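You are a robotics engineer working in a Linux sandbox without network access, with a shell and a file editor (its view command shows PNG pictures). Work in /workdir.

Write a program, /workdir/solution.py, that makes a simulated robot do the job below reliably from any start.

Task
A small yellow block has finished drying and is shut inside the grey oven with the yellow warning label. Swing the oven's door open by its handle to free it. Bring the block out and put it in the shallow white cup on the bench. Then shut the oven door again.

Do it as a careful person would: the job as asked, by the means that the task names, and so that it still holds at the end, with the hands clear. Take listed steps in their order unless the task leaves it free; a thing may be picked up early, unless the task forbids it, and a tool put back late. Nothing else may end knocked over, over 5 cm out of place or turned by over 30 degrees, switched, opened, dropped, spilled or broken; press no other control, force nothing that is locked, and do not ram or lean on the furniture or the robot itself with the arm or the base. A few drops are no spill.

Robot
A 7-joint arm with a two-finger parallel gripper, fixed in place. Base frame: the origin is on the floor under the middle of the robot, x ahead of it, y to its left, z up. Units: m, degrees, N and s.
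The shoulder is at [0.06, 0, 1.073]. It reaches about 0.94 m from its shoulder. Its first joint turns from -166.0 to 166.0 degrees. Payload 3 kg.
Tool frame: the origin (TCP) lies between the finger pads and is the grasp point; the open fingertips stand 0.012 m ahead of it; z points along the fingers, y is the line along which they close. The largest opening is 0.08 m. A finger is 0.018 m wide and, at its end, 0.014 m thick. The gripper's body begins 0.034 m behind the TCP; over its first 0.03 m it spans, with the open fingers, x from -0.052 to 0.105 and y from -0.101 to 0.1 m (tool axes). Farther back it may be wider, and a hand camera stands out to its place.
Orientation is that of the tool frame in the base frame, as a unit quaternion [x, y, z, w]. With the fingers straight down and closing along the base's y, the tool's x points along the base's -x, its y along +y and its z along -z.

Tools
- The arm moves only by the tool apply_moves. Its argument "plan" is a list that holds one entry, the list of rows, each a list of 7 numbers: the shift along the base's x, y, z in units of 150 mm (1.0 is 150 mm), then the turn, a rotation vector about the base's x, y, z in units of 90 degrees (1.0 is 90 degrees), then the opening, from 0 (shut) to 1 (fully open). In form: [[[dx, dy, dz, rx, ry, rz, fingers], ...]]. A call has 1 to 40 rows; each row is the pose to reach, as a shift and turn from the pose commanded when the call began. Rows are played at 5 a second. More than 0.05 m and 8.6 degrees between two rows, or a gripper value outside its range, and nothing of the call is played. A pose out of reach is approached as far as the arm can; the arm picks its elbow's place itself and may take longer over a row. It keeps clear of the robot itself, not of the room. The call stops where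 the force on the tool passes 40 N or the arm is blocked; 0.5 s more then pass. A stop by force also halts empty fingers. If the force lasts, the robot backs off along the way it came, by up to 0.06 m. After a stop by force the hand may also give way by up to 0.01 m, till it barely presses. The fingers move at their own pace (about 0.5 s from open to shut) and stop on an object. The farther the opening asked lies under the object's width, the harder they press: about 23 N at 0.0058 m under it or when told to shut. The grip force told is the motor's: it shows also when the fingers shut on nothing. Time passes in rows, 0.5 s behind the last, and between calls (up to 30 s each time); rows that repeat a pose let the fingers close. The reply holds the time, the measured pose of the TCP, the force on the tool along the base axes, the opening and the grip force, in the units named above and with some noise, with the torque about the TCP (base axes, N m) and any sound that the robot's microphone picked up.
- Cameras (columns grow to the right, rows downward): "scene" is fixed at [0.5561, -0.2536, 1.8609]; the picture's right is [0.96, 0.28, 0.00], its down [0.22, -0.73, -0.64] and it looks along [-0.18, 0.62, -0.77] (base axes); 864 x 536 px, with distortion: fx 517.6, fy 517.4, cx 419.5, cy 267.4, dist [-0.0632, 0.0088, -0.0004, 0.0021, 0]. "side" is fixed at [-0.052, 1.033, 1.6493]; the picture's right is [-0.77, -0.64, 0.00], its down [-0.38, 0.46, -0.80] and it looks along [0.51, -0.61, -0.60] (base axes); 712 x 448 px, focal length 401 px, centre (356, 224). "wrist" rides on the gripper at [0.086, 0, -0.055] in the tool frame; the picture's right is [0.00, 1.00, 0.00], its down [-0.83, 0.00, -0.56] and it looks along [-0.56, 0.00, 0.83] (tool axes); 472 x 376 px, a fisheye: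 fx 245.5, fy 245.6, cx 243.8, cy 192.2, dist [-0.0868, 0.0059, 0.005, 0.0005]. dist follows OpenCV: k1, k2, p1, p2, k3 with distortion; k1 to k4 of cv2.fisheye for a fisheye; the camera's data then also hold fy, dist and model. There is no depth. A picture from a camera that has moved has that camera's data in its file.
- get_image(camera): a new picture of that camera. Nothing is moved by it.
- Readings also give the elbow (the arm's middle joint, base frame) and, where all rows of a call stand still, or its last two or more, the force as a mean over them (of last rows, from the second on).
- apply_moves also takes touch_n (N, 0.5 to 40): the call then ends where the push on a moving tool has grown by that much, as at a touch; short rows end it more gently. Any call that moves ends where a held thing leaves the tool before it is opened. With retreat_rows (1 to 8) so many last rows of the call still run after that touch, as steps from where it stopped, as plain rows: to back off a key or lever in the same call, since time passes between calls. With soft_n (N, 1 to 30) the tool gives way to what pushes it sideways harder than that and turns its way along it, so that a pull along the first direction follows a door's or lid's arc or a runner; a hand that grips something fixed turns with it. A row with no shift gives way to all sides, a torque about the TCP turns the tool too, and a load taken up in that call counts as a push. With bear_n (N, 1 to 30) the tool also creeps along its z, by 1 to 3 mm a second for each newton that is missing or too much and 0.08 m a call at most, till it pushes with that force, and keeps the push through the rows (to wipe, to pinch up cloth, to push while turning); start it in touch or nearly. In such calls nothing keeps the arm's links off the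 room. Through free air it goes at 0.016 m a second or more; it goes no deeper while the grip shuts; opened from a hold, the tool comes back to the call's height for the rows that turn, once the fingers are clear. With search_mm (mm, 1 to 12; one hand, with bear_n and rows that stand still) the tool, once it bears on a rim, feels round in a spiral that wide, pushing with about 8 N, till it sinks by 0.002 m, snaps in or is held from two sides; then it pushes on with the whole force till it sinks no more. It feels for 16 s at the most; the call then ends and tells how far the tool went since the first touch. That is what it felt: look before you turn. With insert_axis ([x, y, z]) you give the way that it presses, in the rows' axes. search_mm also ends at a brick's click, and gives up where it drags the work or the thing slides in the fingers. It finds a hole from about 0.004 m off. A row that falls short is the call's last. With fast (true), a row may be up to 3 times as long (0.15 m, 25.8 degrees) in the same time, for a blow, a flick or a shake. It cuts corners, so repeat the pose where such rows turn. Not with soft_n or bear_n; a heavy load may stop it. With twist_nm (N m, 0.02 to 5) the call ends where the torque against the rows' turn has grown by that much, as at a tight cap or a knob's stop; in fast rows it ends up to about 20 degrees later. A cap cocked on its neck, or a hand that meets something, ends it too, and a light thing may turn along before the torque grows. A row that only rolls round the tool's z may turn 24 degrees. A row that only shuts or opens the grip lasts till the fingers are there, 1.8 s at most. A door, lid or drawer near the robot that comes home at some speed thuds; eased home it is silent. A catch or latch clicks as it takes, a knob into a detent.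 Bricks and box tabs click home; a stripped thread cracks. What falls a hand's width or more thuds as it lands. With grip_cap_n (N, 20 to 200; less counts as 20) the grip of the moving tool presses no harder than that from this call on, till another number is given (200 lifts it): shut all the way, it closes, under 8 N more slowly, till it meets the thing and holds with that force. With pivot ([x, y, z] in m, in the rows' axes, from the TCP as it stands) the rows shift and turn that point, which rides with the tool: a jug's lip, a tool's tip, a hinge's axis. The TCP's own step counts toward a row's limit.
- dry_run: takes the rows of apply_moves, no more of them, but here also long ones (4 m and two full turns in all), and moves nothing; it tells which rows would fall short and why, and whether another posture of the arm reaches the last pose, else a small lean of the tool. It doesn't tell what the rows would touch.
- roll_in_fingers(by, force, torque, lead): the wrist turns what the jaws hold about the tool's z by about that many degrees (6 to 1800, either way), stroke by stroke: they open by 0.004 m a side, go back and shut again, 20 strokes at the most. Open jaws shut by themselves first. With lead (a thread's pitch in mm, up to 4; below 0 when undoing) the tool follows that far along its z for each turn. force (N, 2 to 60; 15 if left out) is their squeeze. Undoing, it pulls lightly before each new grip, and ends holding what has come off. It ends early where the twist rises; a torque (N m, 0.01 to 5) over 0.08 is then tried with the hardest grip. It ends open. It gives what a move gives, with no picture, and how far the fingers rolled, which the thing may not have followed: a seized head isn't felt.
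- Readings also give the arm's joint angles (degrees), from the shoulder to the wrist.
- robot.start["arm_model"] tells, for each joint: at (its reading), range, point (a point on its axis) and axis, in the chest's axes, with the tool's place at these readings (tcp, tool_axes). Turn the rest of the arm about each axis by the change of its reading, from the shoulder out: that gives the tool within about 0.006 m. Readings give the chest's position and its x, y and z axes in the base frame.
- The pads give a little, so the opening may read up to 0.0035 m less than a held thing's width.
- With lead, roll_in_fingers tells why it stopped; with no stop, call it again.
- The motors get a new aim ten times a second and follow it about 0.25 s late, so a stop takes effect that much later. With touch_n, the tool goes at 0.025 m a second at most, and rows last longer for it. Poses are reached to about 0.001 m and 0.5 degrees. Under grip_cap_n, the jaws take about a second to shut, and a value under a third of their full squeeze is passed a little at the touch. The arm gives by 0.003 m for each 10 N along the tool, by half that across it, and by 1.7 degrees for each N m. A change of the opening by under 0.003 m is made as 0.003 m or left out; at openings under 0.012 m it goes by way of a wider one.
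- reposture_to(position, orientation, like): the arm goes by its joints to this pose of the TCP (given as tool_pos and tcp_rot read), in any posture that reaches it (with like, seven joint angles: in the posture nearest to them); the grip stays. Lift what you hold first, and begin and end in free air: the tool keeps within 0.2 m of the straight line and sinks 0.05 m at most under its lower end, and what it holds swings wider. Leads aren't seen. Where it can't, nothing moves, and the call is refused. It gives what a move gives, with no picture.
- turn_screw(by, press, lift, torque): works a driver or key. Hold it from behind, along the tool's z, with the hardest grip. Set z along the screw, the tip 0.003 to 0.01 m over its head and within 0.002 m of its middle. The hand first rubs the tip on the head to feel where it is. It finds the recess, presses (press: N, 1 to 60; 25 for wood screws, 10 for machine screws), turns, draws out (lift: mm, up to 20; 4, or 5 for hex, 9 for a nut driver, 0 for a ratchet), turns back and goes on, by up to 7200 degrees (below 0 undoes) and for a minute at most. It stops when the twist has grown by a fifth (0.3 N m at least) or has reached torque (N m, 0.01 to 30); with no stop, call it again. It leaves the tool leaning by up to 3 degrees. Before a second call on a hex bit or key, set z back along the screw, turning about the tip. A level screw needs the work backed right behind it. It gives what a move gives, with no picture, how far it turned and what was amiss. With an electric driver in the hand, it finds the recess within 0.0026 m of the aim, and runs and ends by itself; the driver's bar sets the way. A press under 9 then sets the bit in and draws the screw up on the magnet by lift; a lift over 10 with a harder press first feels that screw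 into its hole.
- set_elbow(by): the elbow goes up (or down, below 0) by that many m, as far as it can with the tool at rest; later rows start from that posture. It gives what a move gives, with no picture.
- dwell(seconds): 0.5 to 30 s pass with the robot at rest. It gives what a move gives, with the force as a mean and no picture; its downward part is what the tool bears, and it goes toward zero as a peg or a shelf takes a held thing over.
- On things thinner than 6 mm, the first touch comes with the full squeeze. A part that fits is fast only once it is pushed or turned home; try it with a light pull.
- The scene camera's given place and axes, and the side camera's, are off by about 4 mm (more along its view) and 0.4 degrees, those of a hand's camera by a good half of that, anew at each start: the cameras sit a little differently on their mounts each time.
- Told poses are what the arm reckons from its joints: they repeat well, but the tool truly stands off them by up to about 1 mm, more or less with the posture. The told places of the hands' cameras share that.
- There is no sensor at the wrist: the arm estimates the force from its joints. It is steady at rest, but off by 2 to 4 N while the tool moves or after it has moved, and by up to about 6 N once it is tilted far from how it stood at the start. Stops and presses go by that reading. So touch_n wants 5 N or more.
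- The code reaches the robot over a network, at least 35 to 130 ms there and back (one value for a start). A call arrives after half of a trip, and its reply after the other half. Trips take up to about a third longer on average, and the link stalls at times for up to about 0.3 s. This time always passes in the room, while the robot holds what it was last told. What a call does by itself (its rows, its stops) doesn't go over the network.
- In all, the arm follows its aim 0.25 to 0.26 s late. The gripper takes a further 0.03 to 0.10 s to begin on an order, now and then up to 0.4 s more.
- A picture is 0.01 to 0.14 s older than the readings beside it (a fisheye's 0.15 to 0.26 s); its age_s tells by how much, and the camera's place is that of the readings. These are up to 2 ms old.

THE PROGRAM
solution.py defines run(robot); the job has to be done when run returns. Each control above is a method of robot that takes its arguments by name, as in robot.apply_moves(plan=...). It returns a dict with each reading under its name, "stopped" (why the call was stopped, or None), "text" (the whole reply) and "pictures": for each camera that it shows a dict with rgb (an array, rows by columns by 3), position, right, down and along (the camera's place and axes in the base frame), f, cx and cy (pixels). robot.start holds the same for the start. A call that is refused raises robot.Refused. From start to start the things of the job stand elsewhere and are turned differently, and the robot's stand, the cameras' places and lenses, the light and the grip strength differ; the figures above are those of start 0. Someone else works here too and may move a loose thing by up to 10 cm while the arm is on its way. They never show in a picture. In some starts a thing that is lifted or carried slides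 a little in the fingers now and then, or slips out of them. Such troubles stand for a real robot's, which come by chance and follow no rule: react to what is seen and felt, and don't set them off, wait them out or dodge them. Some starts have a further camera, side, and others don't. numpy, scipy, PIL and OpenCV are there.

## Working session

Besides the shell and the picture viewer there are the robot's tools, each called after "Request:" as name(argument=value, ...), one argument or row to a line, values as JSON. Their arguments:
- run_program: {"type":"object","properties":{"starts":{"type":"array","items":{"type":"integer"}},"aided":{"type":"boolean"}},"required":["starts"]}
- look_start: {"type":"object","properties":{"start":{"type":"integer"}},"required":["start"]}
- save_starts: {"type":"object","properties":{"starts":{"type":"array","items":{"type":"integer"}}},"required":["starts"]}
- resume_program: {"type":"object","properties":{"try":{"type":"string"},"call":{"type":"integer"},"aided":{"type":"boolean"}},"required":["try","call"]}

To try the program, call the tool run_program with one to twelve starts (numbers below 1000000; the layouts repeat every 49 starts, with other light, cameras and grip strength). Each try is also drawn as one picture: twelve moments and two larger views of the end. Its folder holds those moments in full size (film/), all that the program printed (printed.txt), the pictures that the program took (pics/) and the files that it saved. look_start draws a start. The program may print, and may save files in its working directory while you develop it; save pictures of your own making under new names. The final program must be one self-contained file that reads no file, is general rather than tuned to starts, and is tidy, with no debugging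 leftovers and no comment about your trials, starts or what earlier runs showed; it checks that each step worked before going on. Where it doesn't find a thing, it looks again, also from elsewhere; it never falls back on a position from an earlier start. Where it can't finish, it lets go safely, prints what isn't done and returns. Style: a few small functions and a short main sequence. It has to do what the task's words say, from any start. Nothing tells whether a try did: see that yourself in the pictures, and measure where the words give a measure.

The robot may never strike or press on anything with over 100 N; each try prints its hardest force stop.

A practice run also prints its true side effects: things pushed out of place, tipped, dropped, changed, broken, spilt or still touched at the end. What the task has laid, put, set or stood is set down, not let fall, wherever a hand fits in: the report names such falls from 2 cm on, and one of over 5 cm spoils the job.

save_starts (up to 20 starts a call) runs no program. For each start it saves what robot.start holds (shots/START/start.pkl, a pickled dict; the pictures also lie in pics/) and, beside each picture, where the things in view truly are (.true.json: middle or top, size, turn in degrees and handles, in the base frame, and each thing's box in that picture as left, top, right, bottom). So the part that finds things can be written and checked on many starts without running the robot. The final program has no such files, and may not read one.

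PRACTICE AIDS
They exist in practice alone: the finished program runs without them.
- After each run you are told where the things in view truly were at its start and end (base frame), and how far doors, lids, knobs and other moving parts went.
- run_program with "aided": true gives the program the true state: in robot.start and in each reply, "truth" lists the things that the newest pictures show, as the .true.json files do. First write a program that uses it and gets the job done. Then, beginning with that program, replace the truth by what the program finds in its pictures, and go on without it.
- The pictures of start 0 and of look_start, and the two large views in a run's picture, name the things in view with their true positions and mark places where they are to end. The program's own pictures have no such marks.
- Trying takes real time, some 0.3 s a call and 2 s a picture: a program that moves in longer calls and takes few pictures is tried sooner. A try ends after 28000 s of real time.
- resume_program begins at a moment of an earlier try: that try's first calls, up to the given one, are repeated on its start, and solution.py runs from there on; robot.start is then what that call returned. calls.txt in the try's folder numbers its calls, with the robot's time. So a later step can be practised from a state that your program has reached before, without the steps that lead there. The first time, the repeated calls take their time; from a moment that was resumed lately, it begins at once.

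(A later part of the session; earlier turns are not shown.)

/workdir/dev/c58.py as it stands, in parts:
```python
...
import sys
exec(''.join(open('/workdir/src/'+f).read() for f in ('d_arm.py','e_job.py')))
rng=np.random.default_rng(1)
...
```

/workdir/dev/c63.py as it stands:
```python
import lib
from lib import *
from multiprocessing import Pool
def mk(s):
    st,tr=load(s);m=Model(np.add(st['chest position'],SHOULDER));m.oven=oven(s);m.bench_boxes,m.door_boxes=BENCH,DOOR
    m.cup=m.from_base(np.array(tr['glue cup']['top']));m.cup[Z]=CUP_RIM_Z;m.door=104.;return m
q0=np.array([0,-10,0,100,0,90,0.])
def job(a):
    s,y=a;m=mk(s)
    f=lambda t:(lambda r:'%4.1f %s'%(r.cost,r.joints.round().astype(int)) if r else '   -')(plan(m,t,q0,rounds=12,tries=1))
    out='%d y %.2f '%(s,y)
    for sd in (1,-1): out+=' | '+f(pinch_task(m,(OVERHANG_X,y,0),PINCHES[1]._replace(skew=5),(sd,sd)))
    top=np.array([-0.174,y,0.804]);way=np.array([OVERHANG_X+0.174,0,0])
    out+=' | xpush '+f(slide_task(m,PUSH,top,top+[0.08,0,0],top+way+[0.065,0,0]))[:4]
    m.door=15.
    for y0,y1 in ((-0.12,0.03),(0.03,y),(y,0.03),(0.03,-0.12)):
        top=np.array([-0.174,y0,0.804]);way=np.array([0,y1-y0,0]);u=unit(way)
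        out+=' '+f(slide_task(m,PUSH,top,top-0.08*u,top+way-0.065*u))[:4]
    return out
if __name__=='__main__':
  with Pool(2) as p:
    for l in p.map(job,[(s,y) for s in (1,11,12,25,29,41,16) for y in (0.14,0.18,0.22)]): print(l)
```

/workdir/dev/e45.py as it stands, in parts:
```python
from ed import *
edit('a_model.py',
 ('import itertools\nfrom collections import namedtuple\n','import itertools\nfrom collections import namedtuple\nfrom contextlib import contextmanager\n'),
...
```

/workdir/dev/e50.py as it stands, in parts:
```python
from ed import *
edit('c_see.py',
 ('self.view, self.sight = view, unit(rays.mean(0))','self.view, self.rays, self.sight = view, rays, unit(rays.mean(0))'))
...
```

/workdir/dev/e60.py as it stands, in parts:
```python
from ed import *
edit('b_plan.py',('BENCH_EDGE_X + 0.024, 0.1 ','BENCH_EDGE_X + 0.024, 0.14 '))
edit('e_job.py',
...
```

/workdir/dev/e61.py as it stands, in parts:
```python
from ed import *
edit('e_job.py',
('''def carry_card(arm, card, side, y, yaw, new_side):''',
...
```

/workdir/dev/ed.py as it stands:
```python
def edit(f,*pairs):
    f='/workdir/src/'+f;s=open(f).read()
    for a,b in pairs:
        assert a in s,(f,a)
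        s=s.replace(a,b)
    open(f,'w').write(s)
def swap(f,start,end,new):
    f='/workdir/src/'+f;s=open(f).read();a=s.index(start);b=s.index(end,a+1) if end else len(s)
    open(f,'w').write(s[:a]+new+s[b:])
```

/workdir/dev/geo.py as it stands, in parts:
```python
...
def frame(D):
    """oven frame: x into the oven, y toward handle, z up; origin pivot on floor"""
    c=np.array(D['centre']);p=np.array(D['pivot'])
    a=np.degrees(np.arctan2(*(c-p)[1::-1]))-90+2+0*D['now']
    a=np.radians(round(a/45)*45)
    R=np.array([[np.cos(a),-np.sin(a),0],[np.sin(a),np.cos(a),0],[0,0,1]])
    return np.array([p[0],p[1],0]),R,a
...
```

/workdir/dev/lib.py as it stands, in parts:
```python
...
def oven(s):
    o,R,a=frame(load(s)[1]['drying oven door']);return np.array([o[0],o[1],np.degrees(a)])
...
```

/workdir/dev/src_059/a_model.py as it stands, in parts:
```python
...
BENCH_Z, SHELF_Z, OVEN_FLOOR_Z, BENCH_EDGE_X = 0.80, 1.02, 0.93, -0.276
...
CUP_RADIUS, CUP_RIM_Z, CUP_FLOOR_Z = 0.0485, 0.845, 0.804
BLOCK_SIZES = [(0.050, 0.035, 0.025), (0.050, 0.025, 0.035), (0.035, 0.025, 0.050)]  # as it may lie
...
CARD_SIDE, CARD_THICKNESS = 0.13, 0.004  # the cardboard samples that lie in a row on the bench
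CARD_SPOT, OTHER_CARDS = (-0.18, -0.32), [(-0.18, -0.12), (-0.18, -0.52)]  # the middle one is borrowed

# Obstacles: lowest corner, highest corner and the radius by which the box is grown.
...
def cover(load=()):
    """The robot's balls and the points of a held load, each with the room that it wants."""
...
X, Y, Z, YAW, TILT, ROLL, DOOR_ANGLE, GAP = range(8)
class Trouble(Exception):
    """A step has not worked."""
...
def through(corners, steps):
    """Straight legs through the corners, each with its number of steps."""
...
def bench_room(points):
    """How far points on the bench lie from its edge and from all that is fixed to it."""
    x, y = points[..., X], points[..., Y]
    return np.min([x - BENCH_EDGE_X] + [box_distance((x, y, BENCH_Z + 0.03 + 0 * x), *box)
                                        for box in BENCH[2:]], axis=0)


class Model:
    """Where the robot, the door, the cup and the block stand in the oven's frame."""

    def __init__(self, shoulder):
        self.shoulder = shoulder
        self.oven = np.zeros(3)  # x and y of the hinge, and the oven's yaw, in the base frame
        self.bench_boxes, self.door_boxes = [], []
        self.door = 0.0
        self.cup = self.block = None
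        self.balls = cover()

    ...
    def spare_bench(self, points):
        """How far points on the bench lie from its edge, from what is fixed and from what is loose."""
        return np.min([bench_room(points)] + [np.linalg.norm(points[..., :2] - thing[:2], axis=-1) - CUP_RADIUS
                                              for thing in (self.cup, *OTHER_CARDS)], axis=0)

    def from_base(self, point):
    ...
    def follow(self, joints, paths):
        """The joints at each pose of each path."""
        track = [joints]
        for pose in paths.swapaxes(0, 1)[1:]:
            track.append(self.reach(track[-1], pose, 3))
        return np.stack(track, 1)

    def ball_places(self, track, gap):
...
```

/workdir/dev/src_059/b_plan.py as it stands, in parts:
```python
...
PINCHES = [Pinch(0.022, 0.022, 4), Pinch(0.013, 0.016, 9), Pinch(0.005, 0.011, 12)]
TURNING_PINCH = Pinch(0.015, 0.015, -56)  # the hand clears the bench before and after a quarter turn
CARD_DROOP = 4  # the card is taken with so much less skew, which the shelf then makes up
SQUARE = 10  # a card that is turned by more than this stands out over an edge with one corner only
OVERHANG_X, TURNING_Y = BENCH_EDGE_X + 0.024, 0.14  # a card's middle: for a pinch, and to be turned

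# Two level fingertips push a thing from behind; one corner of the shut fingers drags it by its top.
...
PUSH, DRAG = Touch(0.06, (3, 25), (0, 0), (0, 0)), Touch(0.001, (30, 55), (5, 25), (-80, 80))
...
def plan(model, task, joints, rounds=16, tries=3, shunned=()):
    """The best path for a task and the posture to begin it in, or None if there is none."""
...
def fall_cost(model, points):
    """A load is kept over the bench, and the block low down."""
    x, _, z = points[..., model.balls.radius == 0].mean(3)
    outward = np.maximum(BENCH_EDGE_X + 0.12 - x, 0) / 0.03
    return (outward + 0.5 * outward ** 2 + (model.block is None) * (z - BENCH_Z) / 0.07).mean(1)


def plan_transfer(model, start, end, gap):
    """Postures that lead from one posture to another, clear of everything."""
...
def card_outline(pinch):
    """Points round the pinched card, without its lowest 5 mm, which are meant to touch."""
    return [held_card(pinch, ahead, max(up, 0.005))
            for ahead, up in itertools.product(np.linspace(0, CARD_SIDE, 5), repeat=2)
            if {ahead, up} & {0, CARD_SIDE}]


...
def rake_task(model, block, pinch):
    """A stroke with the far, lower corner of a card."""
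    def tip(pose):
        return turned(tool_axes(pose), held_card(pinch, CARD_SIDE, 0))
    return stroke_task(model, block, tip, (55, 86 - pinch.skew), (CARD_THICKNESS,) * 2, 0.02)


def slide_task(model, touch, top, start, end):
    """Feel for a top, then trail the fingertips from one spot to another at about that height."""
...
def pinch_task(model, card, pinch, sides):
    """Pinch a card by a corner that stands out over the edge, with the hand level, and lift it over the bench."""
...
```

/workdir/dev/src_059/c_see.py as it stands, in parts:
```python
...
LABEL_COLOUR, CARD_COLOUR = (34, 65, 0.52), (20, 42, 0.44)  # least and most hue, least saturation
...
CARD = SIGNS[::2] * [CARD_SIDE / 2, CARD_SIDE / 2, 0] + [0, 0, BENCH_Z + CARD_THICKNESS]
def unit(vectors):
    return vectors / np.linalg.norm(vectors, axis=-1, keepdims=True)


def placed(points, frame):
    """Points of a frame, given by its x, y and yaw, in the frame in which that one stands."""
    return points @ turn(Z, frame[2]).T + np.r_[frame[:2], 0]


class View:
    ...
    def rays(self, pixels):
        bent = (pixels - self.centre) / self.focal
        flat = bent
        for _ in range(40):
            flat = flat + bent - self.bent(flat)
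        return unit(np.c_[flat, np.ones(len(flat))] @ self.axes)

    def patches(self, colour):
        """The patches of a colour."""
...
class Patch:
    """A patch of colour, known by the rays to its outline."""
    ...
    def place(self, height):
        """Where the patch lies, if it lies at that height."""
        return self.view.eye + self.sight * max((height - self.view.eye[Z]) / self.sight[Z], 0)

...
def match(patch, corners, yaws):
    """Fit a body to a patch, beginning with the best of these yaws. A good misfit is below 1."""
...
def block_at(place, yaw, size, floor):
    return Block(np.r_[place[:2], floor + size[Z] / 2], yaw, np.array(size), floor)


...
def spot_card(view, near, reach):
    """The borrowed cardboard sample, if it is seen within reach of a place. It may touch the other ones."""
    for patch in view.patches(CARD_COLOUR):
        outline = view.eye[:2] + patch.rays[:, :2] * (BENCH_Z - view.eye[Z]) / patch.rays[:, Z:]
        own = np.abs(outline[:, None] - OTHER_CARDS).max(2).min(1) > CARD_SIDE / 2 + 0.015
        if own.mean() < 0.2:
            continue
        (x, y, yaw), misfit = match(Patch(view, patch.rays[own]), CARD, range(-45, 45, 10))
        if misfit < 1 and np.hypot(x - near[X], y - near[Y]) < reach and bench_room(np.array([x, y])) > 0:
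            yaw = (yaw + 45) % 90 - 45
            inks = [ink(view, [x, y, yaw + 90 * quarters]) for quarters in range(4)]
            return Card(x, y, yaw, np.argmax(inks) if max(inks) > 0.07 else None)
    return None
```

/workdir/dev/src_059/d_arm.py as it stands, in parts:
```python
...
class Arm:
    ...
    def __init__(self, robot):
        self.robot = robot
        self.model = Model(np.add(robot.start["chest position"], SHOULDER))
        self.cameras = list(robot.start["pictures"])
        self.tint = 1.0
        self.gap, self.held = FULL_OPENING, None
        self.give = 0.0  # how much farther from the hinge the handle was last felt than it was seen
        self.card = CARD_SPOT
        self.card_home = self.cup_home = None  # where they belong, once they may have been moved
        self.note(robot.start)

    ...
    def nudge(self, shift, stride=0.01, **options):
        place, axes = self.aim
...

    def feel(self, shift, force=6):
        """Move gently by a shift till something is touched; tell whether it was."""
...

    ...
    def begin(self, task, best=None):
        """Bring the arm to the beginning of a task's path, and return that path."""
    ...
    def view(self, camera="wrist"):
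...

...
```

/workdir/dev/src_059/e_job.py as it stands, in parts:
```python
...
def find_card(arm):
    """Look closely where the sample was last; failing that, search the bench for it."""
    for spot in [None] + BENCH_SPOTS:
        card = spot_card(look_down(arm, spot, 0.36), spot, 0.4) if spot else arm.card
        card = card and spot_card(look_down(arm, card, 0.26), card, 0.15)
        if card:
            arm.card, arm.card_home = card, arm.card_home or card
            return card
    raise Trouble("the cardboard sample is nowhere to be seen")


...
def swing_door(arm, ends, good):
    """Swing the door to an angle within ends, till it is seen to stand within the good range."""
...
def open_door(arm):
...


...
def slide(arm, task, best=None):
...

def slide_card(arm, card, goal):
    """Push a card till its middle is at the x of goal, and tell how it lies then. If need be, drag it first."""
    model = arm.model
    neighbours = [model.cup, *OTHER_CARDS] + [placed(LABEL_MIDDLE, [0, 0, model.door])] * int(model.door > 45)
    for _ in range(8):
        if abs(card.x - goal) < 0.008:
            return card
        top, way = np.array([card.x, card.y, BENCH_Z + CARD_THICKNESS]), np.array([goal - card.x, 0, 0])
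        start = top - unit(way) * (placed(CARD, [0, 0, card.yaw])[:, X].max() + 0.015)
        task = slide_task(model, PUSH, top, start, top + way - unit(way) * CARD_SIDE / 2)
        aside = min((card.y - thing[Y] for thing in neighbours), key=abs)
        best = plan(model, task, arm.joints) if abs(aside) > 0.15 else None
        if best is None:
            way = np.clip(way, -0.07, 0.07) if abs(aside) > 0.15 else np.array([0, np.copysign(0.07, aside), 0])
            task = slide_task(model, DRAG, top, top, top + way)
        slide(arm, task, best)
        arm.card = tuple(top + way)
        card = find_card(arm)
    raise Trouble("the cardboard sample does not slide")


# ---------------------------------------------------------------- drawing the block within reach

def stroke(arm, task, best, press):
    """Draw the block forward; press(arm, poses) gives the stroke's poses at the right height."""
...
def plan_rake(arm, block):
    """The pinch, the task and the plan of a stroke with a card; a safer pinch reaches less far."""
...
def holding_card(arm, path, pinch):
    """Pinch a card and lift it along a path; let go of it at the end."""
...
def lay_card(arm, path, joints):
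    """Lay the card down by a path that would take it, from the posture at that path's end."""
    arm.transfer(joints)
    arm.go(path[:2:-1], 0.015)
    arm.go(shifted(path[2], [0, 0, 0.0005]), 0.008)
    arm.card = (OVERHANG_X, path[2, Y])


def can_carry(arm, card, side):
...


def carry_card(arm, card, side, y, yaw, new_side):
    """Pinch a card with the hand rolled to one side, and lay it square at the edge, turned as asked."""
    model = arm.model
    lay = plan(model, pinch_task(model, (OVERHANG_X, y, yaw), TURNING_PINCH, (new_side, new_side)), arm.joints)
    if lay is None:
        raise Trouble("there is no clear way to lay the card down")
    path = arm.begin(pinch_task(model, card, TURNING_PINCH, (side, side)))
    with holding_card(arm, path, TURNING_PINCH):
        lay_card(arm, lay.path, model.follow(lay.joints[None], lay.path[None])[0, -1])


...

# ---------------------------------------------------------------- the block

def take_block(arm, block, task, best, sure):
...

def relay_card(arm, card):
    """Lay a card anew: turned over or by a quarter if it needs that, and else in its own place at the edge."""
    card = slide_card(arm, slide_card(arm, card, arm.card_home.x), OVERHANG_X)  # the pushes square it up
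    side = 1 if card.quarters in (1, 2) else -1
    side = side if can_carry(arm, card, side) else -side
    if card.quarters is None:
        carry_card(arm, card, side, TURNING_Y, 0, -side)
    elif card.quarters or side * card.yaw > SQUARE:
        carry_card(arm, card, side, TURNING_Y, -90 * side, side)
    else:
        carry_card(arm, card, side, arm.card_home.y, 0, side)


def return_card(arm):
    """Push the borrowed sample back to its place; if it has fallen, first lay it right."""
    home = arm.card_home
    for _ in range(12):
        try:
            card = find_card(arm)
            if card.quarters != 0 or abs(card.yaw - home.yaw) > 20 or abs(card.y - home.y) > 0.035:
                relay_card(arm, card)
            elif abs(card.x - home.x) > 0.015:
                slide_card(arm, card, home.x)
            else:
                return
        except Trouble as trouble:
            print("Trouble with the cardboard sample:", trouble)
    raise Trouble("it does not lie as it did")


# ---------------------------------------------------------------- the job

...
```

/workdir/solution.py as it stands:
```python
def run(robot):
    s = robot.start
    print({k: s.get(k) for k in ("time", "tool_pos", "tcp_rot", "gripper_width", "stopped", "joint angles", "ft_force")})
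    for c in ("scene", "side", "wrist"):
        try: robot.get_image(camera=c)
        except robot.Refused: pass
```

```bash
cd /workdir/dev; cat > e62.py <<'E'
from ed import *
edit('a_model.py',
('''CARD_SPOT, OTHER_CARDS = (-0.18, -0.32), [(-0.18, -0.12), (-0.18, -0.52)]  # the middle one is borrowed
''','''CARD_SPOT, NEXT_CARD = (-0.18, -0.12), (-0.18, -0.32)  # the one beside the oven is borrowed
'''),
('''    """Where the robot, the door, the cup and the block stand in the oven's frame."""''',
 '''    """Where the robot, the door, the cup, the block and the card stand in the oven's frame."""'''),
('''        self.cup = self.block = None
''','''        self.cup, self.block, self.card = None, None, CARD_SPOT
'''),
('''        return np.min([bench_room(points)] + [np.linalg.norm(points[..., :2] - thing[:2], axis=-1) - CUP_RADIUS
                                              for thing in (self.cup, *OTHER_CARDS)], axis=0)
''','''        loose = ((self.cup, CUP_RADIUS), (self.card, CARD_SIDE / 2), (NEXT_CARD, CARD_SIDE / 2))
        return np.min([bench_room(points)] + [np.linalg.norm(points[..., :2] - thing[:2], axis=-1) - radius
                                              for thing, radius in loose], axis=0)
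'''))
edit('b_plan.py',
('''OVERHANG_X, TURNING_Y = BENCH_EDGE_X + 0.024, 0.14  # a card's middle: for a pinch, and to be turned
''','''OVERHANG_X = BENCH_EDGE_X + 0.024  # the middle of a card that is to be pinched
'''),
('''    """A load is kept over the bench, and the block low down."""''','''    """A load is kept low and over the bench."""'''),
('''(model.block is None) * (z - BENCH_Z) / 0.07''','''(z - BENCH_Z) / 0.07'''))
edit('c_see.py',
('''    """The borrowed cardboard sample, if it is seen within reach of a place. It may touch the other ones."""
    for patch in view.patches(CARD_COLOUR):
        outline = view.eye[:2] + patch.rays[:, :2] * (BENCH_Z - view.eye[Z]) / patch.rays[:, Z:]
        own = np.abs(outline[:, None] - OTHER_CARDS).max(2).min(1) > CARD_SIDE / 2 + 0.015
        if own.mean() < 0.2:
            continue
        (x, y, yaw), misfit = match(Patch(view, patch.rays[own]), CARD, range(-45, 45, 10))
        if misfit < 1 and np.hypot(x - near[X], y - near[Y]) < reach and bench_room(np.array([x, y])) > 0:
''','''    """The borrowed cardboard sample, if it is seen within reach of a place."""
    for patch in view.patches(CARD_COLOUR):
        (x, y, yaw), misfit = match(patch, CARD, range(-45, 45, 10))
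        on_bench = bench_room(np.array([x, y])) > 0 and y > NEXT_CARD[Y] + 0.1
        if misfit < 1 and on_bench and np.hypot(x - near[X], y - near[Y]) < reach:
'''))
edit('d_arm.py',('''        self.card = CARD_SPOT
''',''))
edit('e_job.py',
('''if spot else arm.card
''','''if spot else arm.model.card
'''),
('''            arm.card, arm.card_home = card, arm.card_home or card
''','''            arm.model.card, arm.card_home = card, arm.card_home or card
'''),
('''    arm.card = (OVERHANG_X, path[2, Y])
''',''))
swap('e_job.py','def slide_card(','# ---------------------------------------------------------------- drawing the block','''def slide_card(arm, card, axis, goal, leeway=0.008):
    """Push a card along X or Y to a goal, and tell how it lies then. With no room behind it, drag it."""
    model = arm.model
    for _ in range(8):
        if abs(goal - card[axis]) < leeway:
            return card
        top = np.array([card.x, card.y, BENCH_Z + CARD_THICKNESS])
        way = np.clip(goal - card[axis], -0.18, 0.18) * np.eye(3)[axis]
        start = top - unit(way) * (placed(CARD, [0, 0, card.yaw])[:, axis].max() + 0.015)
        task = slide_task(model, PUSH, top, start, top + way - unit(way) * CARD_SIDE / 2)
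        best = plan(model, task, arm.joints)
        if best is None:
            way = np.clip(way, -0.07, 0.07)
            task = slide_task(model, DRAG, top, top, top + way)
        slide(arm, task, best)
        model.card = tuple(top + way)
        card = find_card(arm)
    raise Trouble("the cardboard sample does not slide")


def card_lane(model):
    """The y at which the card is worked with: in front of the oven, and clear of the cup."""
    return min(0.2, model.cup[Y] - 0.19)


def card_to_edge(arm, card):
    """Slide a card till it stands out over the bench's edge in front of the oven."""
    return slide_card(arm, slide_card(arm, card, Y, card_lane(arm.model), 0.025), X, OVERHANG_X)


''')
swap('e_job.py','def carry_card(','# ---------------------------------------------------------------- the block\n','''def carry_card(arm, card, side, yaw, new_side):
    """Pinch a card with the hand rolled to one side, and lay it square at the edge, turned as asked."""
    model = arm.model
    goal = (OVERHANG_X, card.y, yaw)
    lay = plan(model, pinch_task(model, goal, TURNING_PINCH, (new_side, new_side)), arm.joints)
    if lay is None:
        raise Trouble("there is no clear way to lay the card down")
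    path = arm.begin(pinch_task(model, card, TURNING_PINCH, (side, side)))
    with holding_card(arm, path, TURNING_PINCH):
        lay_card(arm, lay.path, model.follow(lay.joints[None], lay.path[None])[0, -1])


def card_past_door(arm):
    """Slide the card to the front of the oven, with the door swung out of the way meanwhile."""
    try:
        swing_door(arm, (15, 15), (0, 20))
        slide_card(arm, find_card(arm), Y, card_lane(arm.model), 0.025)
    finally:
        open_door(arm)


def reach_for_card(arm, pinch):
    """The path that takes the card, with the arm at its beginning. A card that lies too askew is laid anew."""
    for side, yaw in ((1, -90), (-1, 0), (1, -90)):
        if arm.card_home is None or find_card(arm).y < 0.09:
            card_past_door(arm)
        card = card_to_edge(arm, arm.model.card)
        task = pinch_task(arm.model, card, pinch, (-1, 1))
        best = plan(arm.model, task, arm.joints)
        if best:
            return arm.begin(task, best)
        if can_carry(arm, card, side):
            carry_card(arm, card, side, yaw, side)
    raise Trouble("there is no clear way to take the card")


def rake(arm, block):
    """Take a cardboard sample from the bench's edge, draw the block forward with it and lay it down again."""
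    pinch, task, best = plan_rake(arm, block)
    path = reach_for_card(arm, pinch._replace(skew=pinch.skew - CARD_DROOP))
    with holding_card(arm, path, pinch):
        lifted = arm.joints
        try:
            stroke(arm, task, best, press_with_card)
        finally:
            if arm.width > CARD_THICKNESS / 2:
                path[:, YAW] -= 1.5 * CARD_DROOP * np.sign(path[:, ROLL])  # the stroke has turned the card up
                lay_card(arm, path, lifted)
                if arm.feel([0.02, 0, 0]):
                    arm.nudge([-0.002, 0, 0])


''')
swap('e_job.py','def relay_card(','# ---------------------------------------------------------------- the job','''def relay_card(arm, card):
    """Lay a card anew: turned over, turned by a quarter or only square, as it needs."""
    card = card_to_edge(arm, slide_card(arm, card, X, arm.card_home.x))  # the pushes square it up
    side = 1 if card.quarters in (1, 2) else -1
    side = side if can_carry(arm, card, side) else -side
    if card.quarters is None:
        carry_card(arm, card, side, 0, -side)
    else:
        carry_card(arm, card, side, -90 * side if card.quarters or side * card.yaw > SQUARE else 0, side)


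def return_card(arm):
    """Push the borrowed sample back to its place; if it has fallen, first lay it right."""
    home = arm.card_home
    for _ in range(12):
        try:
            card = find_card(arm)
            if card.quarters != 0 or abs(card.yaw - home.yaw) > 20:
                relay_card(arm, card)
            elif np.hypot(card.x - home.x, card.y - home.y) > 0.02:
                slide_card(arm, slide_card(arm, card, X, home.x), Y, home.y)
            else:
                return
        except Trouble as trouble:
            print("Trouble with the cardboard sample:", trouble)
    raise Trouble("it does not lie as it did")


''')
E
python e62.py; grep -n "TURNING_Y\|OTHER_CARDS\|arm\.card\b" ../src/*.py
cat > c64.py <<'E'
from c63 import *
def job(a):
    s,bx,by=a;m=mk(s);m.block=block_at([bx,by],10.,BLOCK_SIZES[0],SHELF_Z)
    opts=[]
    for pinch in PINCHES:
        m.balls=cover(card_outline(pinch));t=rake_task(m,m.block,pinch);b=plan(m,t,q0,rounds=24,tries=1)
        if b: opts.append((b.cost-200*pinch.depth,pinch,b))
    m.balls=cover()
    if not opts: return '%d none'%s
    _,pinch,b=min(opts,key=lambda o:o[0])
    p=plan(m,pinch_task(m,(OVERHANG_X,.2,0),pinch._replace(skew=pinch.skew-4),(-1,1)),q0)
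    lifted=m.follow(p.joints[None],p.path[None])[0,-1]
    m.balls=cover(card_outline(pinch));out='%d %s side %d lifted %s stroke %s'%(s,pinch.depth,p.path[0,ROLL],lifted.round(),b.joints.round())
    for k in range(2):
        c=plan_transfer(m,lifted,b.joints,.004);tr=through(c,[20]*3);pts=m.ball_places(tr,.004)[...,m.balls.radius==0].mean(-1)
        out+='\n    x %.2f..%.2f y %.2f..%.2f zmax %.2f len %.2f'%(pts[0].min(),pts[0].max(),pts[1].min(),pts[1].max(),pts[2].max(),np.linalg.norm(np.diff(pts,axis=1),axis=0).sum())
    return out
if __name__=='__main__':
  with Pool(2) as p:
    for l in p.map(job,[(1,.17,.2),(11,.15,.35),(12,.25,.27),(25,.2,.1),(29,.2,.3),(41,.26,.2)]): print(l)
E
time python c64.py
```

```text
1 0.022 side -90 lifted [  63.   30.  -40.  131. -149.   59.   94.] stroke [   5.   14.   18.  115. -115.   52.  -20.]
    x -0.16..-0.10 y 0.12..0.22 zmax 1.13 len 0.40
    x -0.16..-0.10 y 0.19..0.30 zmax 1.13 len 0.46
11 0.022 side -90 lifted [  61.   30.  -33.  127. -144.   59.   88.] stroke [ 38.  15. -28. 115. 139.  39.  19.]
    x -0.16..-0.09 y 0.13..0.26 zmax 1.13 len 0.44
    x -0.16..-0.09 y 0.15..0.32 zmax 1.13 len 0.47
12 0.022 side -90 lifted [  61.   22.  -34.  140. -149.   66.   89.] stroke [ -17.    5.   38.  127. -139.   40.  -13.]
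    x -0.16..-0.09 y 0.20..0.27 zmax 1.13 len 0.39
    x -0.16..-0.09 y 0.19..0.23 zmax 1.13 len 0.32
25 0.022 side 90 lifted [  89.   78.  -73.  134. -157.   48.  -29.] stroke [   6.   10.    9.  120. -124.   46.  -22.]
    x -0.16..-0.09 y 0.16..0.25 zmax 1.13 len 0.43
    x -0.16..-0.09 y 0.17..0.20 zmax 1.13 len 0.32
29 0.022 side 90 lifted [  46.   85.  -72.  141. -157.   52.  -19.] stroke [-19.   4. -26. 127. 135.  42.  15.]
    x -0.16..-0.09 y 0.18..0.28 zmax 1.13 len 0.49
    x -0.17..-0.09 y 0.15..0.27 zmax 1.13 len 0.52
41 0.022 side -90 lifted [  42.   14.  -12.  149. -148.   74.   83.] stroke [  -6.   -3.   30.  136. -122.   49.  -21.]
    x -0.16..-0.09 y 0.20..0.22 zmax 1.13 len 0.37
    x -0.16..-0.09 y 0.15..0.20 zmax 1.13 len 0.34
real	1m10.625s
user	2m13.942s
sys	0m2.347s
```

```bash
cd /workdir; cat src/*.py dev/spy2.py > solution.py; python -c "exec(open('solution.py').read().split('# ---- practice')[0])"; cat dev/sm.sh dev/tr.sh
```

```text
#!/bin/bash
for d in /workdir/runs/$1_*; do echo "== $(basename $d): $(grep -c ' stroke ' $d/trace.txt) strokes, $(grep -c ' rake ' $d/trace.txt) rakes, $(grep -c ' take_block ' $d/trace.txt) takes, $(grep -c REFUSED $d/trace.txt) refused, Fmax $(grep -o 'Fmax [0-9]*' $d/trace.txt | cut -d' ' -f2 | sort -n | tail -1), $(tail -1 $d/trace.txt), door $(grep spot_door $d/trace.txt | tail -1 | sed 's/np.float64//g; s/array//g' | cut -d' ' -f3-14 | cut -c1-50)"; cut -c1-170 $d/printed.txt | grep -v "^The block lies in the cup"; done
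#!/bin/bash
# compact trace of a run
grep -v "a place to look from', (" /workdir/runs/$1/trace.txt | sed 's/np.float64//g; s/array//g; s/the force on the tool changed.*lies on the r[a-z]*//; s/, (\[0.05 , 0.035, 0.025\])//; s/; the commanded pose is now the measured one//' | cut -c1-${2:-150}
```

Request:
run_program(
  starts=[403,404,375,380,393,397],
)

```text
start 403: the program ran to its end; ended at 960 s after 424 calls; force stops 0; side effects: none; picture: runs/068_start403/film.png
truly, at the start (base frame, m): drying oven door middle [0.869, 0.202, 1.073], turned to 0.0 degrees (shut 0.0, open 110.0); glue cup top [0.74, 0.425, 0.804], turned -79.0 degrees
truly, at the end (base frame, m): drying oven door middle [0.869, 0.202, 1.073], turned to -0.0 degrees (shut 0.0, open 110.0); glue block middle [0.743, 0.423, 0.816], turned 114.0 degrees; glue cup top [0.743, 0.423, 0.804], turned -79.0 degrees; board sample middle [0.692, -0.134, 0.802], turned -91.0 degrees; board sample middle [0.688, -0.33, 0.802], turned -90.0 degrees; pressure gauge needle middle [0.826, -0.315, 0.875], turned to -0.0 degrees (shut 0.0, open 270.0); pump button middle [0.844, -0.43, 0.895], slid to -0.0 (shut 0.0, open 0.003); gauge zero button middle [0.844, -0.49, 0.895], slid to -0.0 (shut 0.0, open 0.003); board sample middle [0.688, -0.53, 0.802], turned -90.0 degrees
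truly, parts that move: drying oven door turns from 0 (shut) to 110 (open) degrees: 0 at the start, 0 to 105.2 on the way, -0 at the end; drying oven power switch turns from -12 (shut) to 12 (open) degrees: -12 at the start, -12 to -12 on the way, -12 at the end; sample balance side door slides from 0 (shut) to 108 (open) mm: 0 at the start, 0 to 0 on the way, 0 at the end; sample balance tare button slides from 0 (shut) to 2 (open) mm: -0 at the start, -0 to -0 on the way, -0 at the end; pressure gauge needle turns from 0 (shut) to 270 (open) degrees: -0 at the start, -0 to -0 on the way, -0 at the end; sample clamp lever turns from 0 (shut) to 80 (open) degrees: 0 at the start, 0 to 0 on the way, 0 at the end; pump button slides from 0 (shut) to 3 (open) mm: -0 at the start, -0 to -0 on the way, -0 at the end; gauge zero button slides from 0 (shut) to 3 (open) mm: -0 at the start, -0 to -0 on the way, -0 at the end
Trouble with the block: the arm was stopped on its way: the held thing left the tool; the commanded pose is now the measured one
Trouble with the block: the arm was stopped on its way: the held thing left the tool; the commanded pose is now the measured one
The block has slipped from the fingers.
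The block lies in the cup and the oven is shut.

start 404: the program ran to its end; ended at 665 s after 303 calls; force stops 0; side effects: none; picture: runs/068_start404/film.png
truly, at the start (base frame, m): drying oven door middle [0.819, 0.152, 1.073], turned to 0.0 degrees (shut 0.0, open 110.0); glue cup top [0.63, 0.514, 0.804], turned -11.0 degrees
truly, at the end (base frame, m): drying oven door middle [0.819, 0.152, 1.073], turned to -0.0 degrees (shut 0.0, open 110.0); glue block middle [0.629, 0.514, 0.816], turned -166.0 degrees; glue cup top [0.63, 0.514, 0.804], turned -11.0 degrees; board sample middle [0.639, -0.181, 0.802], turned -90.0 degrees; board sample middle [0.638, -0.38, 0.802], turned -90.0 degrees; pressure gauge needle middle [0.776, -0.365, 0.875], turned to -0.0 degrees (shut 0.0, open 270.0); pump button middle [0.794, -0.48, 0.895], slid to -0.0 (shut 0.0, open 0.003); board sample middle [0.638, -0.58, 0.802], turned -90.0 degrees; gauge zero button middle [0.794, -0.54, 0.895], slid to -0.0 (shut 0.0, open 0.003)
truly, parts that move: drying oven door turns from 0 (shut) to 110 (open) degrees: 0 at the start, 0 to 104.9 on the way, -0 at the end; small made-up carton front flap turns from 0 (shut) to 150 (open) degrees: 100 at the start, 100 to 100 on the way, 100 at the end; drying oven power switch turns from -12 (shut) to 12 (open) degrees: -12 at the start, -12 to -12 on the way, -12 at the end; sample balance side door slides from 0 (shut) to 108 (open) mm: 0 at the start, 0 to 0 on the way, 0 at the end; sample balance tare button slides from 0 (shut) to 2 (open) mm: -0 at the start, -0 to -0 on the way, -0 at the end; sample clamp lever turns from 0 (shut) to 80 (open) degrees: 0 at the start, 0 to 0 on the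 way, 0 at the end; sample clamp ring slides from 0 (shut) to 42 (open) mm: 0 at the start, 0 to 0 on the way, 0 at the end; pump button slides from 0 (shut) to 3 (open) mm: -0 at the start, -0 to -0 on the way, -0 at the end
The block lies in the cup and the oven is shut.

start 375: the program ran to its end; ended at 909 s after 423 calls; force stops 0; side effects: none; picture: runs/068_start375/film.png
truly, at the start (base frame, m): drying oven door middle [0.819, 0.152, 1.073], turned to 0.0 degrees (shut 0.0, open 110.0); glue cup top [0.715, 0.455, 0.804], turned -91.0 degrees
truly, at the end (base frame, m): drying oven door middle [0.819, 0.152, 1.073], turned to 0.0 degrees (shut 0.0, open 110.0); glue block middle [0.716, 0.451, 0.816], turned 67.0 degrees; glue cup top [0.715, 0.455, 0.804], turned -91.0 degrees; board sample middle [0.641, -0.181, 0.802], turned -90.0 degrees; board sample middle [0.638, -0.38, 0.802], turned -90.0 degrees; pressure gauge needle middle [0.776, -0.365, 0.875], turned to -0.0 degrees (shut 0.0, open 270.0); pump button middle [0.794, -0.48, 0.895], slid to -0.0 (shut 0.0, open 0.003); board sample middle [0.638, -0.58, 0.802], turned -90.0 degrees
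truly, parts that move: drying oven door turns from 0 (shut) to 110 (open) degrees: 0 at the start, 0 to 105 on the way, 0 at the end; drying oven power switch turns from -12 (shut) to 12 (open) degrees: -12 at the start, -12 to -12 on the way, -12 at the end; sample balance side door slides from 0 (shut) to 108 (open) mm: 0 at the start, 0 to 0 on the way, 0 at the end; sample balance tare button slides from 0 (shut) to 2 (open) mm: -0 at the start, -0 to -0 on the way, -0 at the end; sample clamp lever turns from 0 (shut) to 80 (open) degrees: 0 at the start, 0 to 0 on the way, 0 at the end; pump button slides from 0 (shut) to 3 (open) mm: -0 at the start, -0 to -0 on the way, -0 at the end; pressure gauge needle turns from 0 (shut) to 270 (open) degrees: -0 at the start, -0 to -0 on the way, -0 at the end; gauge zero button slides from 0 (shut) to 3 (open) mm: -0 at the start, -0 to -0 on the way, -0 at the end
Trouble with the block: the arm was stopped on its way: the held thing left the tool; the commanded pose is now the measured one
Trouble with the block: the arm was stopped on its way: stopped in row 4: the held thing left the tool; the commanded pose is now the measured one
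The block has slipped from the fingers.
Trouble with the block: the arm was stopped on its way: stopped in row 4: the force on the tool changed by as much as was asked; the commanded pose now lies on the row's line, as far along as the tool got
Trouble with the block: there is no clear way to slide a thing along the bench
The block lies in the cup and the oven is shut.

start 380: the program ran to its end; ended at 721 s after 325 calls; force stops 0; side effects: none; picture: runs/068_start380/film.png
truly, at the start (base frame, m): drying oven door middle [0.869, 0.102, 1.073], turned to 0.0 degrees (shut 0.0, open 110.0); glue cup top [0.663, 0.422, 0.804], turned 8.0 degrees
truly, at the end (base frame, m): drying oven door middle [0.869, 0.102, 1.073], turned to -0.0 degrees (shut 0.0, open 110.0); glue block middle [0.667, 0.423, 0.816], turned 15.0 degrees; glue cup top [0.663, 0.422, 0.804], turned 8.0 degrees; board sample middle [0.688, -0.234, 0.802], turned -90.0 degrees; pressure gauge needle middle [0.826, -0.415, 0.875], turned to -0.0 degrees (shut 0.0, open 270.0); board sample middle [0.688, -0.43, 0.802], turned -90.0 degrees; pump button middle [0.844, -0.53, 0.895], slid to -0.0 (shut 0.0, open 0.003); sample clamp ring middle [0.988, -0.53, 1.042], slid to 0.0 (shut 0.0, open 0.042); board sample middle [0.688, -0.63, 0.802], turned -90.0 degrees
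truly, parts that move: drying oven door turns from 0 (shut) to 110 (open) degrees: 0 at the start, 0 to 104.3 on the way, -0 at the end; small made-up carton front flap turns from 0 (shut) to 150 (open) degrees: 100 at the start, 100 to 100 on the way, 100 at the end; drying oven power switch turns from -12 (shut) to 12 (open) degrees: -12 at the start, -12 to -12 on the way, -12 at the end; small made-up carton right flap turns from 0 (shut) to 150 (open) degrees: 100 at the start, 100 to 100 on the way, 100 at the end; sample balance side door slides from 0 (shut) to 108 (open) mm: 0 at the start, 0 to 0 on the way, 0 at the end; sample balance tare button slides from 0 (shut) to 2 (open) mm: -0 at the start, -0 to -0 on the way, -0 at the end; small made-up carton left flap turns from 0 (shut) to 150 (open) degrees: 100 at the start, 100 to 100 on the way, 100 at the end; pressure gauge needle turns from 0 (shut) to 270 (open) degrees: -0 at the start, -0 to -0 on the way, -0 at the end
Trouble with the block: the arm was stopped on its way: stopped in row 10: the held thing left the tool; the commanded pose is now the measured one
The block has slipped from the fingers.
Trouble with the block: the arm was stopped on its way: stopped in row 4: the force on the tool changed by as much as was asked; the commanded pose now lies on the row's line, as far along as the tool got
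The block lies in the cup and the oven is shut.

start 393: the program ran to its end; ended at 655 s after 298 calls; force stops 0; side effects: none; picture: runs/068_start393/film.png
truly, at the start (base frame, m): drying oven door middle [0.869, 0.152, 1.073], turned to 0.0 degrees (shut 0.0, open 110.0); glue cup top [0.802, 0.45, 0.804], turned 108.0 degrees
truly, at the end (base frame, m): drying oven door middle [0.869, 0.152, 1.073], turned to -0.0 degrees (shut 0.0, open 110.0); glue block middle [0.796, 0.443, 0.816], turned 25.0 degrees; glue cup top [0.803, 0.449, 0.804], turned 109.0 degrees; board sample middle [0.692, -0.186, 0.802], turned -90.0 degrees; board sample middle [0.688, -0.38, 0.802], turned -90.0 degrees; pressure gauge needle middle [0.826, -0.365, 0.875], turned to -0.0 degrees (shut 0.0, open 270.0); pump button middle [0.844, -0.48, 0.895], slid to -0.0 (shut 0.0, open 0.003); board sample middle [0.688, -0.58, 0.802], turned -90.0 degrees; gauge zero button middle [0.844, -0.54, 0.895], slid to -0.0 (shut 0.0, open 0.003)
truly, parts that move: drying oven door turns from 0 (shut) to 110 (open) degrees: 0 at the start, 0 to 105.8 on the way, -0 at the end; small made-up carton front flap turns from 0 (shut) to 150 (open) degrees: 100 at the start, 100 to 100 on the way, 100 at the end; drying oven power switch turns from -12 (shut) to 12 (open) degrees: -12 at the start, -12 to -12 on the way, -12 at the end; sample balance side door slides from 0 (shut) to 108 (open) mm: 0 at the start, 0 to 0 on the way, 0 at the end; sample balance tare button slides from 0 (shut) to 2 (open) mm: -0 at the start, -0 to -0 on the way, -0 at the end; pressure gauge needle turns from 0 (shut) to 270 (open) degrees: -0 at the start, -0 to -0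 on the way, -0 at the end; sample clamp lever turns from 0 (shut) to 80 (open) degrees: 0 at the start, 0 to 0 on the way, 0 at the end; small made-up carton left flap turns from 0 (shut) to 150 (open) degrees: 100 at the start, 100 to 100 on the way, 100 at the end
The block lies in the cup and the oven is shut.

start 397: the program ran to its end; ended at 652 s after 303 calls; force stops 0; side effects: none; picture: runs/068_start397/film.png
truly, at the start (base frame, m): drying oven door middle [0.869, 0.202, 1.073], turned to 0.0 degrees (shut 0.0, open 110.0); glue cup top [0.648, 0.496, 0.804], turned -154.0 degrees
truly, at the end (base frame, m): drying oven door middle [0.869, 0.202, 1.073], turned to -0.0 degrees (shut 0.0, open 110.0); glue block middle [0.647, 0.493, 0.816], turned -5.0 degrees; glue cup top [0.648, 0.496, 0.804], turned -154.0 degrees; board sample middle [0.692, -0.136, 0.802], turned -90.0 degrees; board sample middle [0.688, -0.33, 0.802], turned -90.0 degrees; pressure gauge needle middle [0.826, -0.315, 0.875], turned to -0.0 degrees (shut 0.0, open 270.0); pump button middle [0.844, -0.43, 0.895], slid to -0.0 (shut 0.0, open 0.003); board sample middle [0.688, -0.53, 0.802], turned -90.0 degrees; gauge zero button middle [0.844, -0.49, 0.895], slid to -0.0 (shut 0.0, open 0.003)
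truly, parts that move: drying oven door turns from 0 (shut) to 110 (open) degrees: 0 at the start, 0 to 105.4 on the way, -0 at the end; drying oven power switch turns from -12 (shut) to 12 (open) degrees: -12 at the start, -12 to -12 on the way, -12 at the end; sample balance side door slides from 0 (shut) to 108 (open) mm: 0 at the start, 0 to 0 on the way, 0 at the end; sample balance tare button slides from 0 (shut) to 2 (open) mm: -0 at the start, -0 to -0 on the way, -0 at the end; sample clamp lever turns from 0 (shut) to 80 (open) degrees: 0 at the start, 0 to 0 on the way, 0 at the end; pressure gauge needle turns from 0 (shut) to 270 (open) degrees: -0 at the start, -0 to -0 on the way, -0 at the end; pump button slides from 0 (shut) to 3 (open) mm: -0 at the start, -0 to -0 on the way, -0 at the end; sample clamp ring slides from 0 (shut) to 42 (open) mm: 0 at the start, 0 to 0 on the way, 0 at the end
The block lies in the cup and the oven is shut.
```

```bash
cd /workdir/dev; cp -r ../src src_068; ./sm.sh 068 | grep ==; ./tr.sh 068_start375 140 | grep -v "STOP.* 5 stopped\|spot_door\|spot_cup" | sed -n 8,110p
```

```text
== 068_start375: 1 strokes, 1 rakes, 4 takes, 0 refused, Fmax 8, cpu 187 calls 424, door ((0.2), (([0.002, 0.   , 0.545]), (0.0577026933516
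== 068_start380: 1 strokes, 1 rakes, 4 takes, 0 refused, Fmax 11, cpu 136 calls 326, door ((1.0), (([ 0.  , -0.  ,  0.96]), (0.0937013373396
== 068_start393: 1 strokes, 1 rakes, 2 takes, 0 refused, Fmax 7, cpu 124 calls 299, door ((0.4), (([-0.   , -0.001, -0.107]), (0.0949437143
== 068_start397: 1 strokes, 1 rakes, 2 takes, 0 refused, Fmax 9, cpu 123 calls 304, door ((1.2), (([-0.003,  0.   , -0.462]), (0.1038587837
== 068_start403: 2 strokes, 2 rakes, 3 takes, 0 refused, Fmax 7, cpu 205 calls 425, door ((1.6), (([-0.004,  0.   , -0.01 ]), (0.0598026290
== 068_start404: 1 strokes, 1 rakes, 2 takes, 0 refused, Fmax 11, cpu 128 calls 304, door ((0.0), (([-0.001, -0.001, -0.413]), (0.0590616252
44 plan ('draw the block forward', ((4.2), [27.632, 76.692, -8.893, 0.004, -0.055, -0.021, 1.0, 0.11, 0.018], [69, 4, -59, 127, 144, 31, 17]
44 plan ('draw the block forward', ((3.4), [24.902, 73.121, -10.012, 0.004, -0.009, -0.031, 1.0, 0.103, 0.019], [99, 36, -92, 131, 142, 43, 
44 plan ('swing the door', ((1.1), [15.0, 1.178, 53.253, 53.543, 54.244, 1.582, 9.173, 10.757], [-74, 16, 36, 83, 25, 126, -135])) 3.0s
65 pull_handle ('Fmax 7', 0.0399) 4.9s
74 spot_card Card(x=(-0.17346251437529434), y=(-0.12094867304327091), yaw=(0.13464803694883898), quarters=np.int64(0)) 0.1s
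74 plan ('slide a thing along the bench', ((1.7), [14.426, 0.0, 0.0, 0.587], [-61, 34, 49, 114, -54, 51, -70])) 1.2s
82 slide ('Fmax 6', 0.0599) 1.7s
87 spot_card Card(x=(-0.17192918123126086), y=(0.059827357901433065), yaw=(0.07304869202784658), quarters=np.int64(0)) 0.0s
87 plan ('slide a thing along the bench', ((1.2), [11.762, 0.0, 0.0, 0.913], [-49, 33, 54, 117, -50, 54, -55])) 1.1s
95 slide ('Fmax 6', 0.0599) 1.6s
100 spot_card Card(x=(-0.16888654404834538), y=(0.19943786601359612), yaw=(0.2054046518308965), quarters=np.int64(0)) 0.0s
100 plan ('swing the door', ((0.9), [105.0, 1.178, 42.056, 41.426, 42.338, 10.981, -4.492, -1.413], [35, -6, -9, 119, -2, 25, 1])) 3.5s
117 pull_handle ('Fmax 8', 0.0399) 5.4s
122 plan ('slide a thing along the bench', ((2.0), [15.034, 0.0, 0.0, 0.137], [81, 52, -70, 120, 71, 44, -29])) 1.4s
130 slide ('Fmax 8', 0.0599) 2.0s
135 spot_card Card(x=(-0.2536174207920311), y=(0.19905944797549538), yaw=(0.14470446073342913), quarters=np.int64(0)) 0.0s
135 plan ('take the card', ((1.3), [1.0], [113, 72, -46, 154, -117, 54, -44])) 1.0s
160 stroke ('Fmax 7', 0.0036) 3.2s
  STOP 162 reposture_to None the held thing left the tool [0.8, 5.2, -1.0] 0.0
164 rake TROUBLE the arm was stopped on its way: the held thing left the tool
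169 spot_block (([0.078, 0.257, 1.032]), 23) 0.1s
169 plan ('take the block', ((2.7), [0.11, -1.138, 45.007, 0.031, 36.005, 0.204, 0.004], [53, 30, -46, 97, 61, 25, -51])) 1.5s
  STOP 182 apply_moves None stopped in row 4: the held thing left the tool [2.1, 5.2, -0.7] 0.0
182 take_block TROUBLE the arm was stopped on its way: stopped in row 4: the held thing left the tool
183 plan ('a place to look from', None) 0.5s
184 spot_block (([0.077, 0.246, 1.032]), 27) 0.1s
184 plan ('take the block', ((2.5), [-0.446, -1.563, 45.803, -0.37, 36.025, -1.84, 0.004], [47, 27, -41, 97, 63, 26, -59])) 1.4s
  STOP 190 apply_moves 12 stopped in row 4:  [1.4, 5.0, -0.5] 0.0688
191 take_block TROUBLE the arm was stopped on its way: stopped in row 4: 's line, as far along as the tool got
196 spot_block (([0.126, 0.21 , 1.032]), 25) 0.1s
196 plan ('take the block', ((7.0), [0.187, 2.352, 56.583, 0.989, 8.0, -13.24, 0.004], [41, 35, -39, 94, 98, 28, 89])) 1.4s
210 take_block ('Fmax 8', 0.0348) 2.0s
210 plan ('set the block down', ((1.2), [-0.1, 0.294, 54.565, -2.254, 0.002], [48, 34, -35, 111, 111, 44, 57])) 0.9s
  STOP 217 apply_moves 6 stopped in row 14:  [3.2, 4.0, 2.2] 0.0346
219 put_block ('Fmax 7', 0.0395) 3.0s
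224 spot_block (([-0.272,  0.86 ,  0.818]), 89, ([0.05 , 0.025, 0.035])) 0.1s
224 plan ('take the block', None) 1.7s
224 plan ('slide a thing along the bench', None) 2.0s
224 slide TROUBLE there is no clear way to slide a thing along the bench
228 spot_block None 0.1s
233 spot_block None 0.0s
237 spot_block None 0.0s
241 spot_block (([-0.101,  0.291,  0.812]), 54) 0.1s
245 spot_block (([-0.098,  0.292,  0.812]), 51) 0.1s
245 plan ('take the block', ((0.4), [-0.252, -0.242, 17.695, -0.338, 90.0, 0.579, 0.003], [43, 31, -27, 104, 38, 38, -58])) 1.6s
255 take_block ('Fmax 8', 0.0348) 1.9s
255 plan ('set the block down', ((2.9), [-0.096, 0.511, 66.071, -5.079, 0.006], [48, 53, -23, 67, 31, 55, -47])) 0.8s
263 put_block ('Fmax 6', 0.0395) 2.5s
268 spot_block (([-0.095,  0.515,  0.817]), 0) 0.0s
268 plan ('swing the door', ((1.0), [1.5, 1.178, 50.042, 49.322, 53.716, 2.881, 9.812, 14.153], [104, -15, -141, 84, 23, 124, -136])) 3.1s
  STOP 286 apply_moves 8 stopped in row 8:  [1.9, 4.6, -2.3] 0.012
288 pull_handle ('Fmax 7', 0.0399) 4.9s
297 spot_card None 0.0s
301 spot_card Card(x=(-0.08407744606055302), y=(0.24865753187745143), yaw=(28.25473207761536), quarters=np.int64(0)) 0.1s
305 spot_card Card(x=(-0.08332547730415557), y=(0.24482423714233173), yaw=(28.354478474648317), quarters=np.int64(0)) 0.1s
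305 plan ('slide a thing along the bench', None) 3.7s
305 plan ('slide a thing along the bench', ((1.6), [30.0, 25.0, -1.043, -0.012], [77, 66, -68, 105, 85, 36, -2])) 1.2s
313 slide ('Fmax 7', 0.0) 2.9s
318 spot_card Card(x=(-0.13717721874837396), y=(0.24452552311759448), yaw=(28.73388132814874), quarters=np.int64(0)) 0.0s
318 plan ('slide a thing along the bench', ((2.4), [24.926, 0.0, 0.0, 0.343], [79, 50, -62, 116, 73, 29, -27])) 1.2s
326 slide ('Fmax 6', 0.06) 1.9s
331 spot_card Card(x=(-0.17299488477947114), y=(0.25233665004722705), yaw=(30.338246840970285), quarters=np.int64(0)) 0.0s
331 plan ('slide a thing along the bench', ((1.2), [11.118, 0.0, 0.0, 0.867], [74, 47, -64, 112, 64, 60, 68])) 1.2s
339 slide ('Fmax 6', 0.06) 1.9s
344 spot_card Card(x=(-0.1805593506229351), y=(0.20071277759459236), yaw=(32.667293838932665), quarters=np.int64(0)) 0.1s
344 plan ('slide a thing along the bench', ((2.5), [19.748, 0.0, 0.0, 0.036], [84, 48, -68, 125, 74, 35, -32])) 1.3s
352 slide ('Fmax 7', 0.06) 2.0s
357 spot_card Card(x=(-0.25155423944346655), y=(0.20545228960154027), yaw=(35.149645000801826), quarters=np.int64(0)) 0.0s
357 plan ('take the card', ((0.9), [-1.0], [100, 48, -38, 146, -90, 63, 96])) 1.0s
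357 plan ('take the card', ((0.8), [-1.0], [101, 64, -45, 117, -37, 68, 55])) 1.1s
357 plan ('take the card', ((0.9), [-1.0], [100, 48, -38, 146, -90, 63, 96])) 1.0s
375 relay_card ('Fmax 8', 0.0296) 33.0s
380 spot_card Card(x=(-0.25031114523122655), y=(0.20405271640144862), yaw=(0.09911195895990943), quarters=np.int64(0)) 0.1s
380 plan ('slide a thing along the bench', ((1.4), [9.697, 0.0, 0.0, 0.723], [63, 22, -48, 126, 24, 51, -2])) 1.2s
388 slide ('Fmax 6', 0.06) 2.0s
393 spot_card Card(x=(-0.17307481305574138), y=(0.2032265998477966), yaw=(-0.1248429581445123), quarters=np.int64(0)) 0.1s
393 plan ('slide a thing along the bench', ((1.5), [15.275, 0.0, 0.0, 1.017], [55, 31, -47, 116, 51, 50, 67])) 1.3s
401 slide ('Fmax 5', 0.06) 1.9s
406 spot_card Card(x=(-0.17167428493156095), y=(0.0219244501143094), yaw=(0.023429758785511012), quarters=np.int64(0)) 0.1s
406 plan ('slide a thing along the bench', ((1.2), [11.551, 0.0, 0.0, 1.479], [33, 27, -40, 118, 39, 49, 58])) 1.3s
414 slide ('Fmax 7', 0.06) 1.9s
419 spot_card Card(x=(-0.17084846951909097), y=(-0.12155590182537461), yaw=(0.04631080274943855), quarters=np.int64(0)) 0.0s
423 spot_card Card(x=(-0.1705323884973673), y=(-0.12104630357844522), yaw=(-0.06855845065946653), quarters=np.int64(0)) 0.0s
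423 return_cup ('Fmax 8', 0.08) 0.0s
cpu 187 calls 424
```

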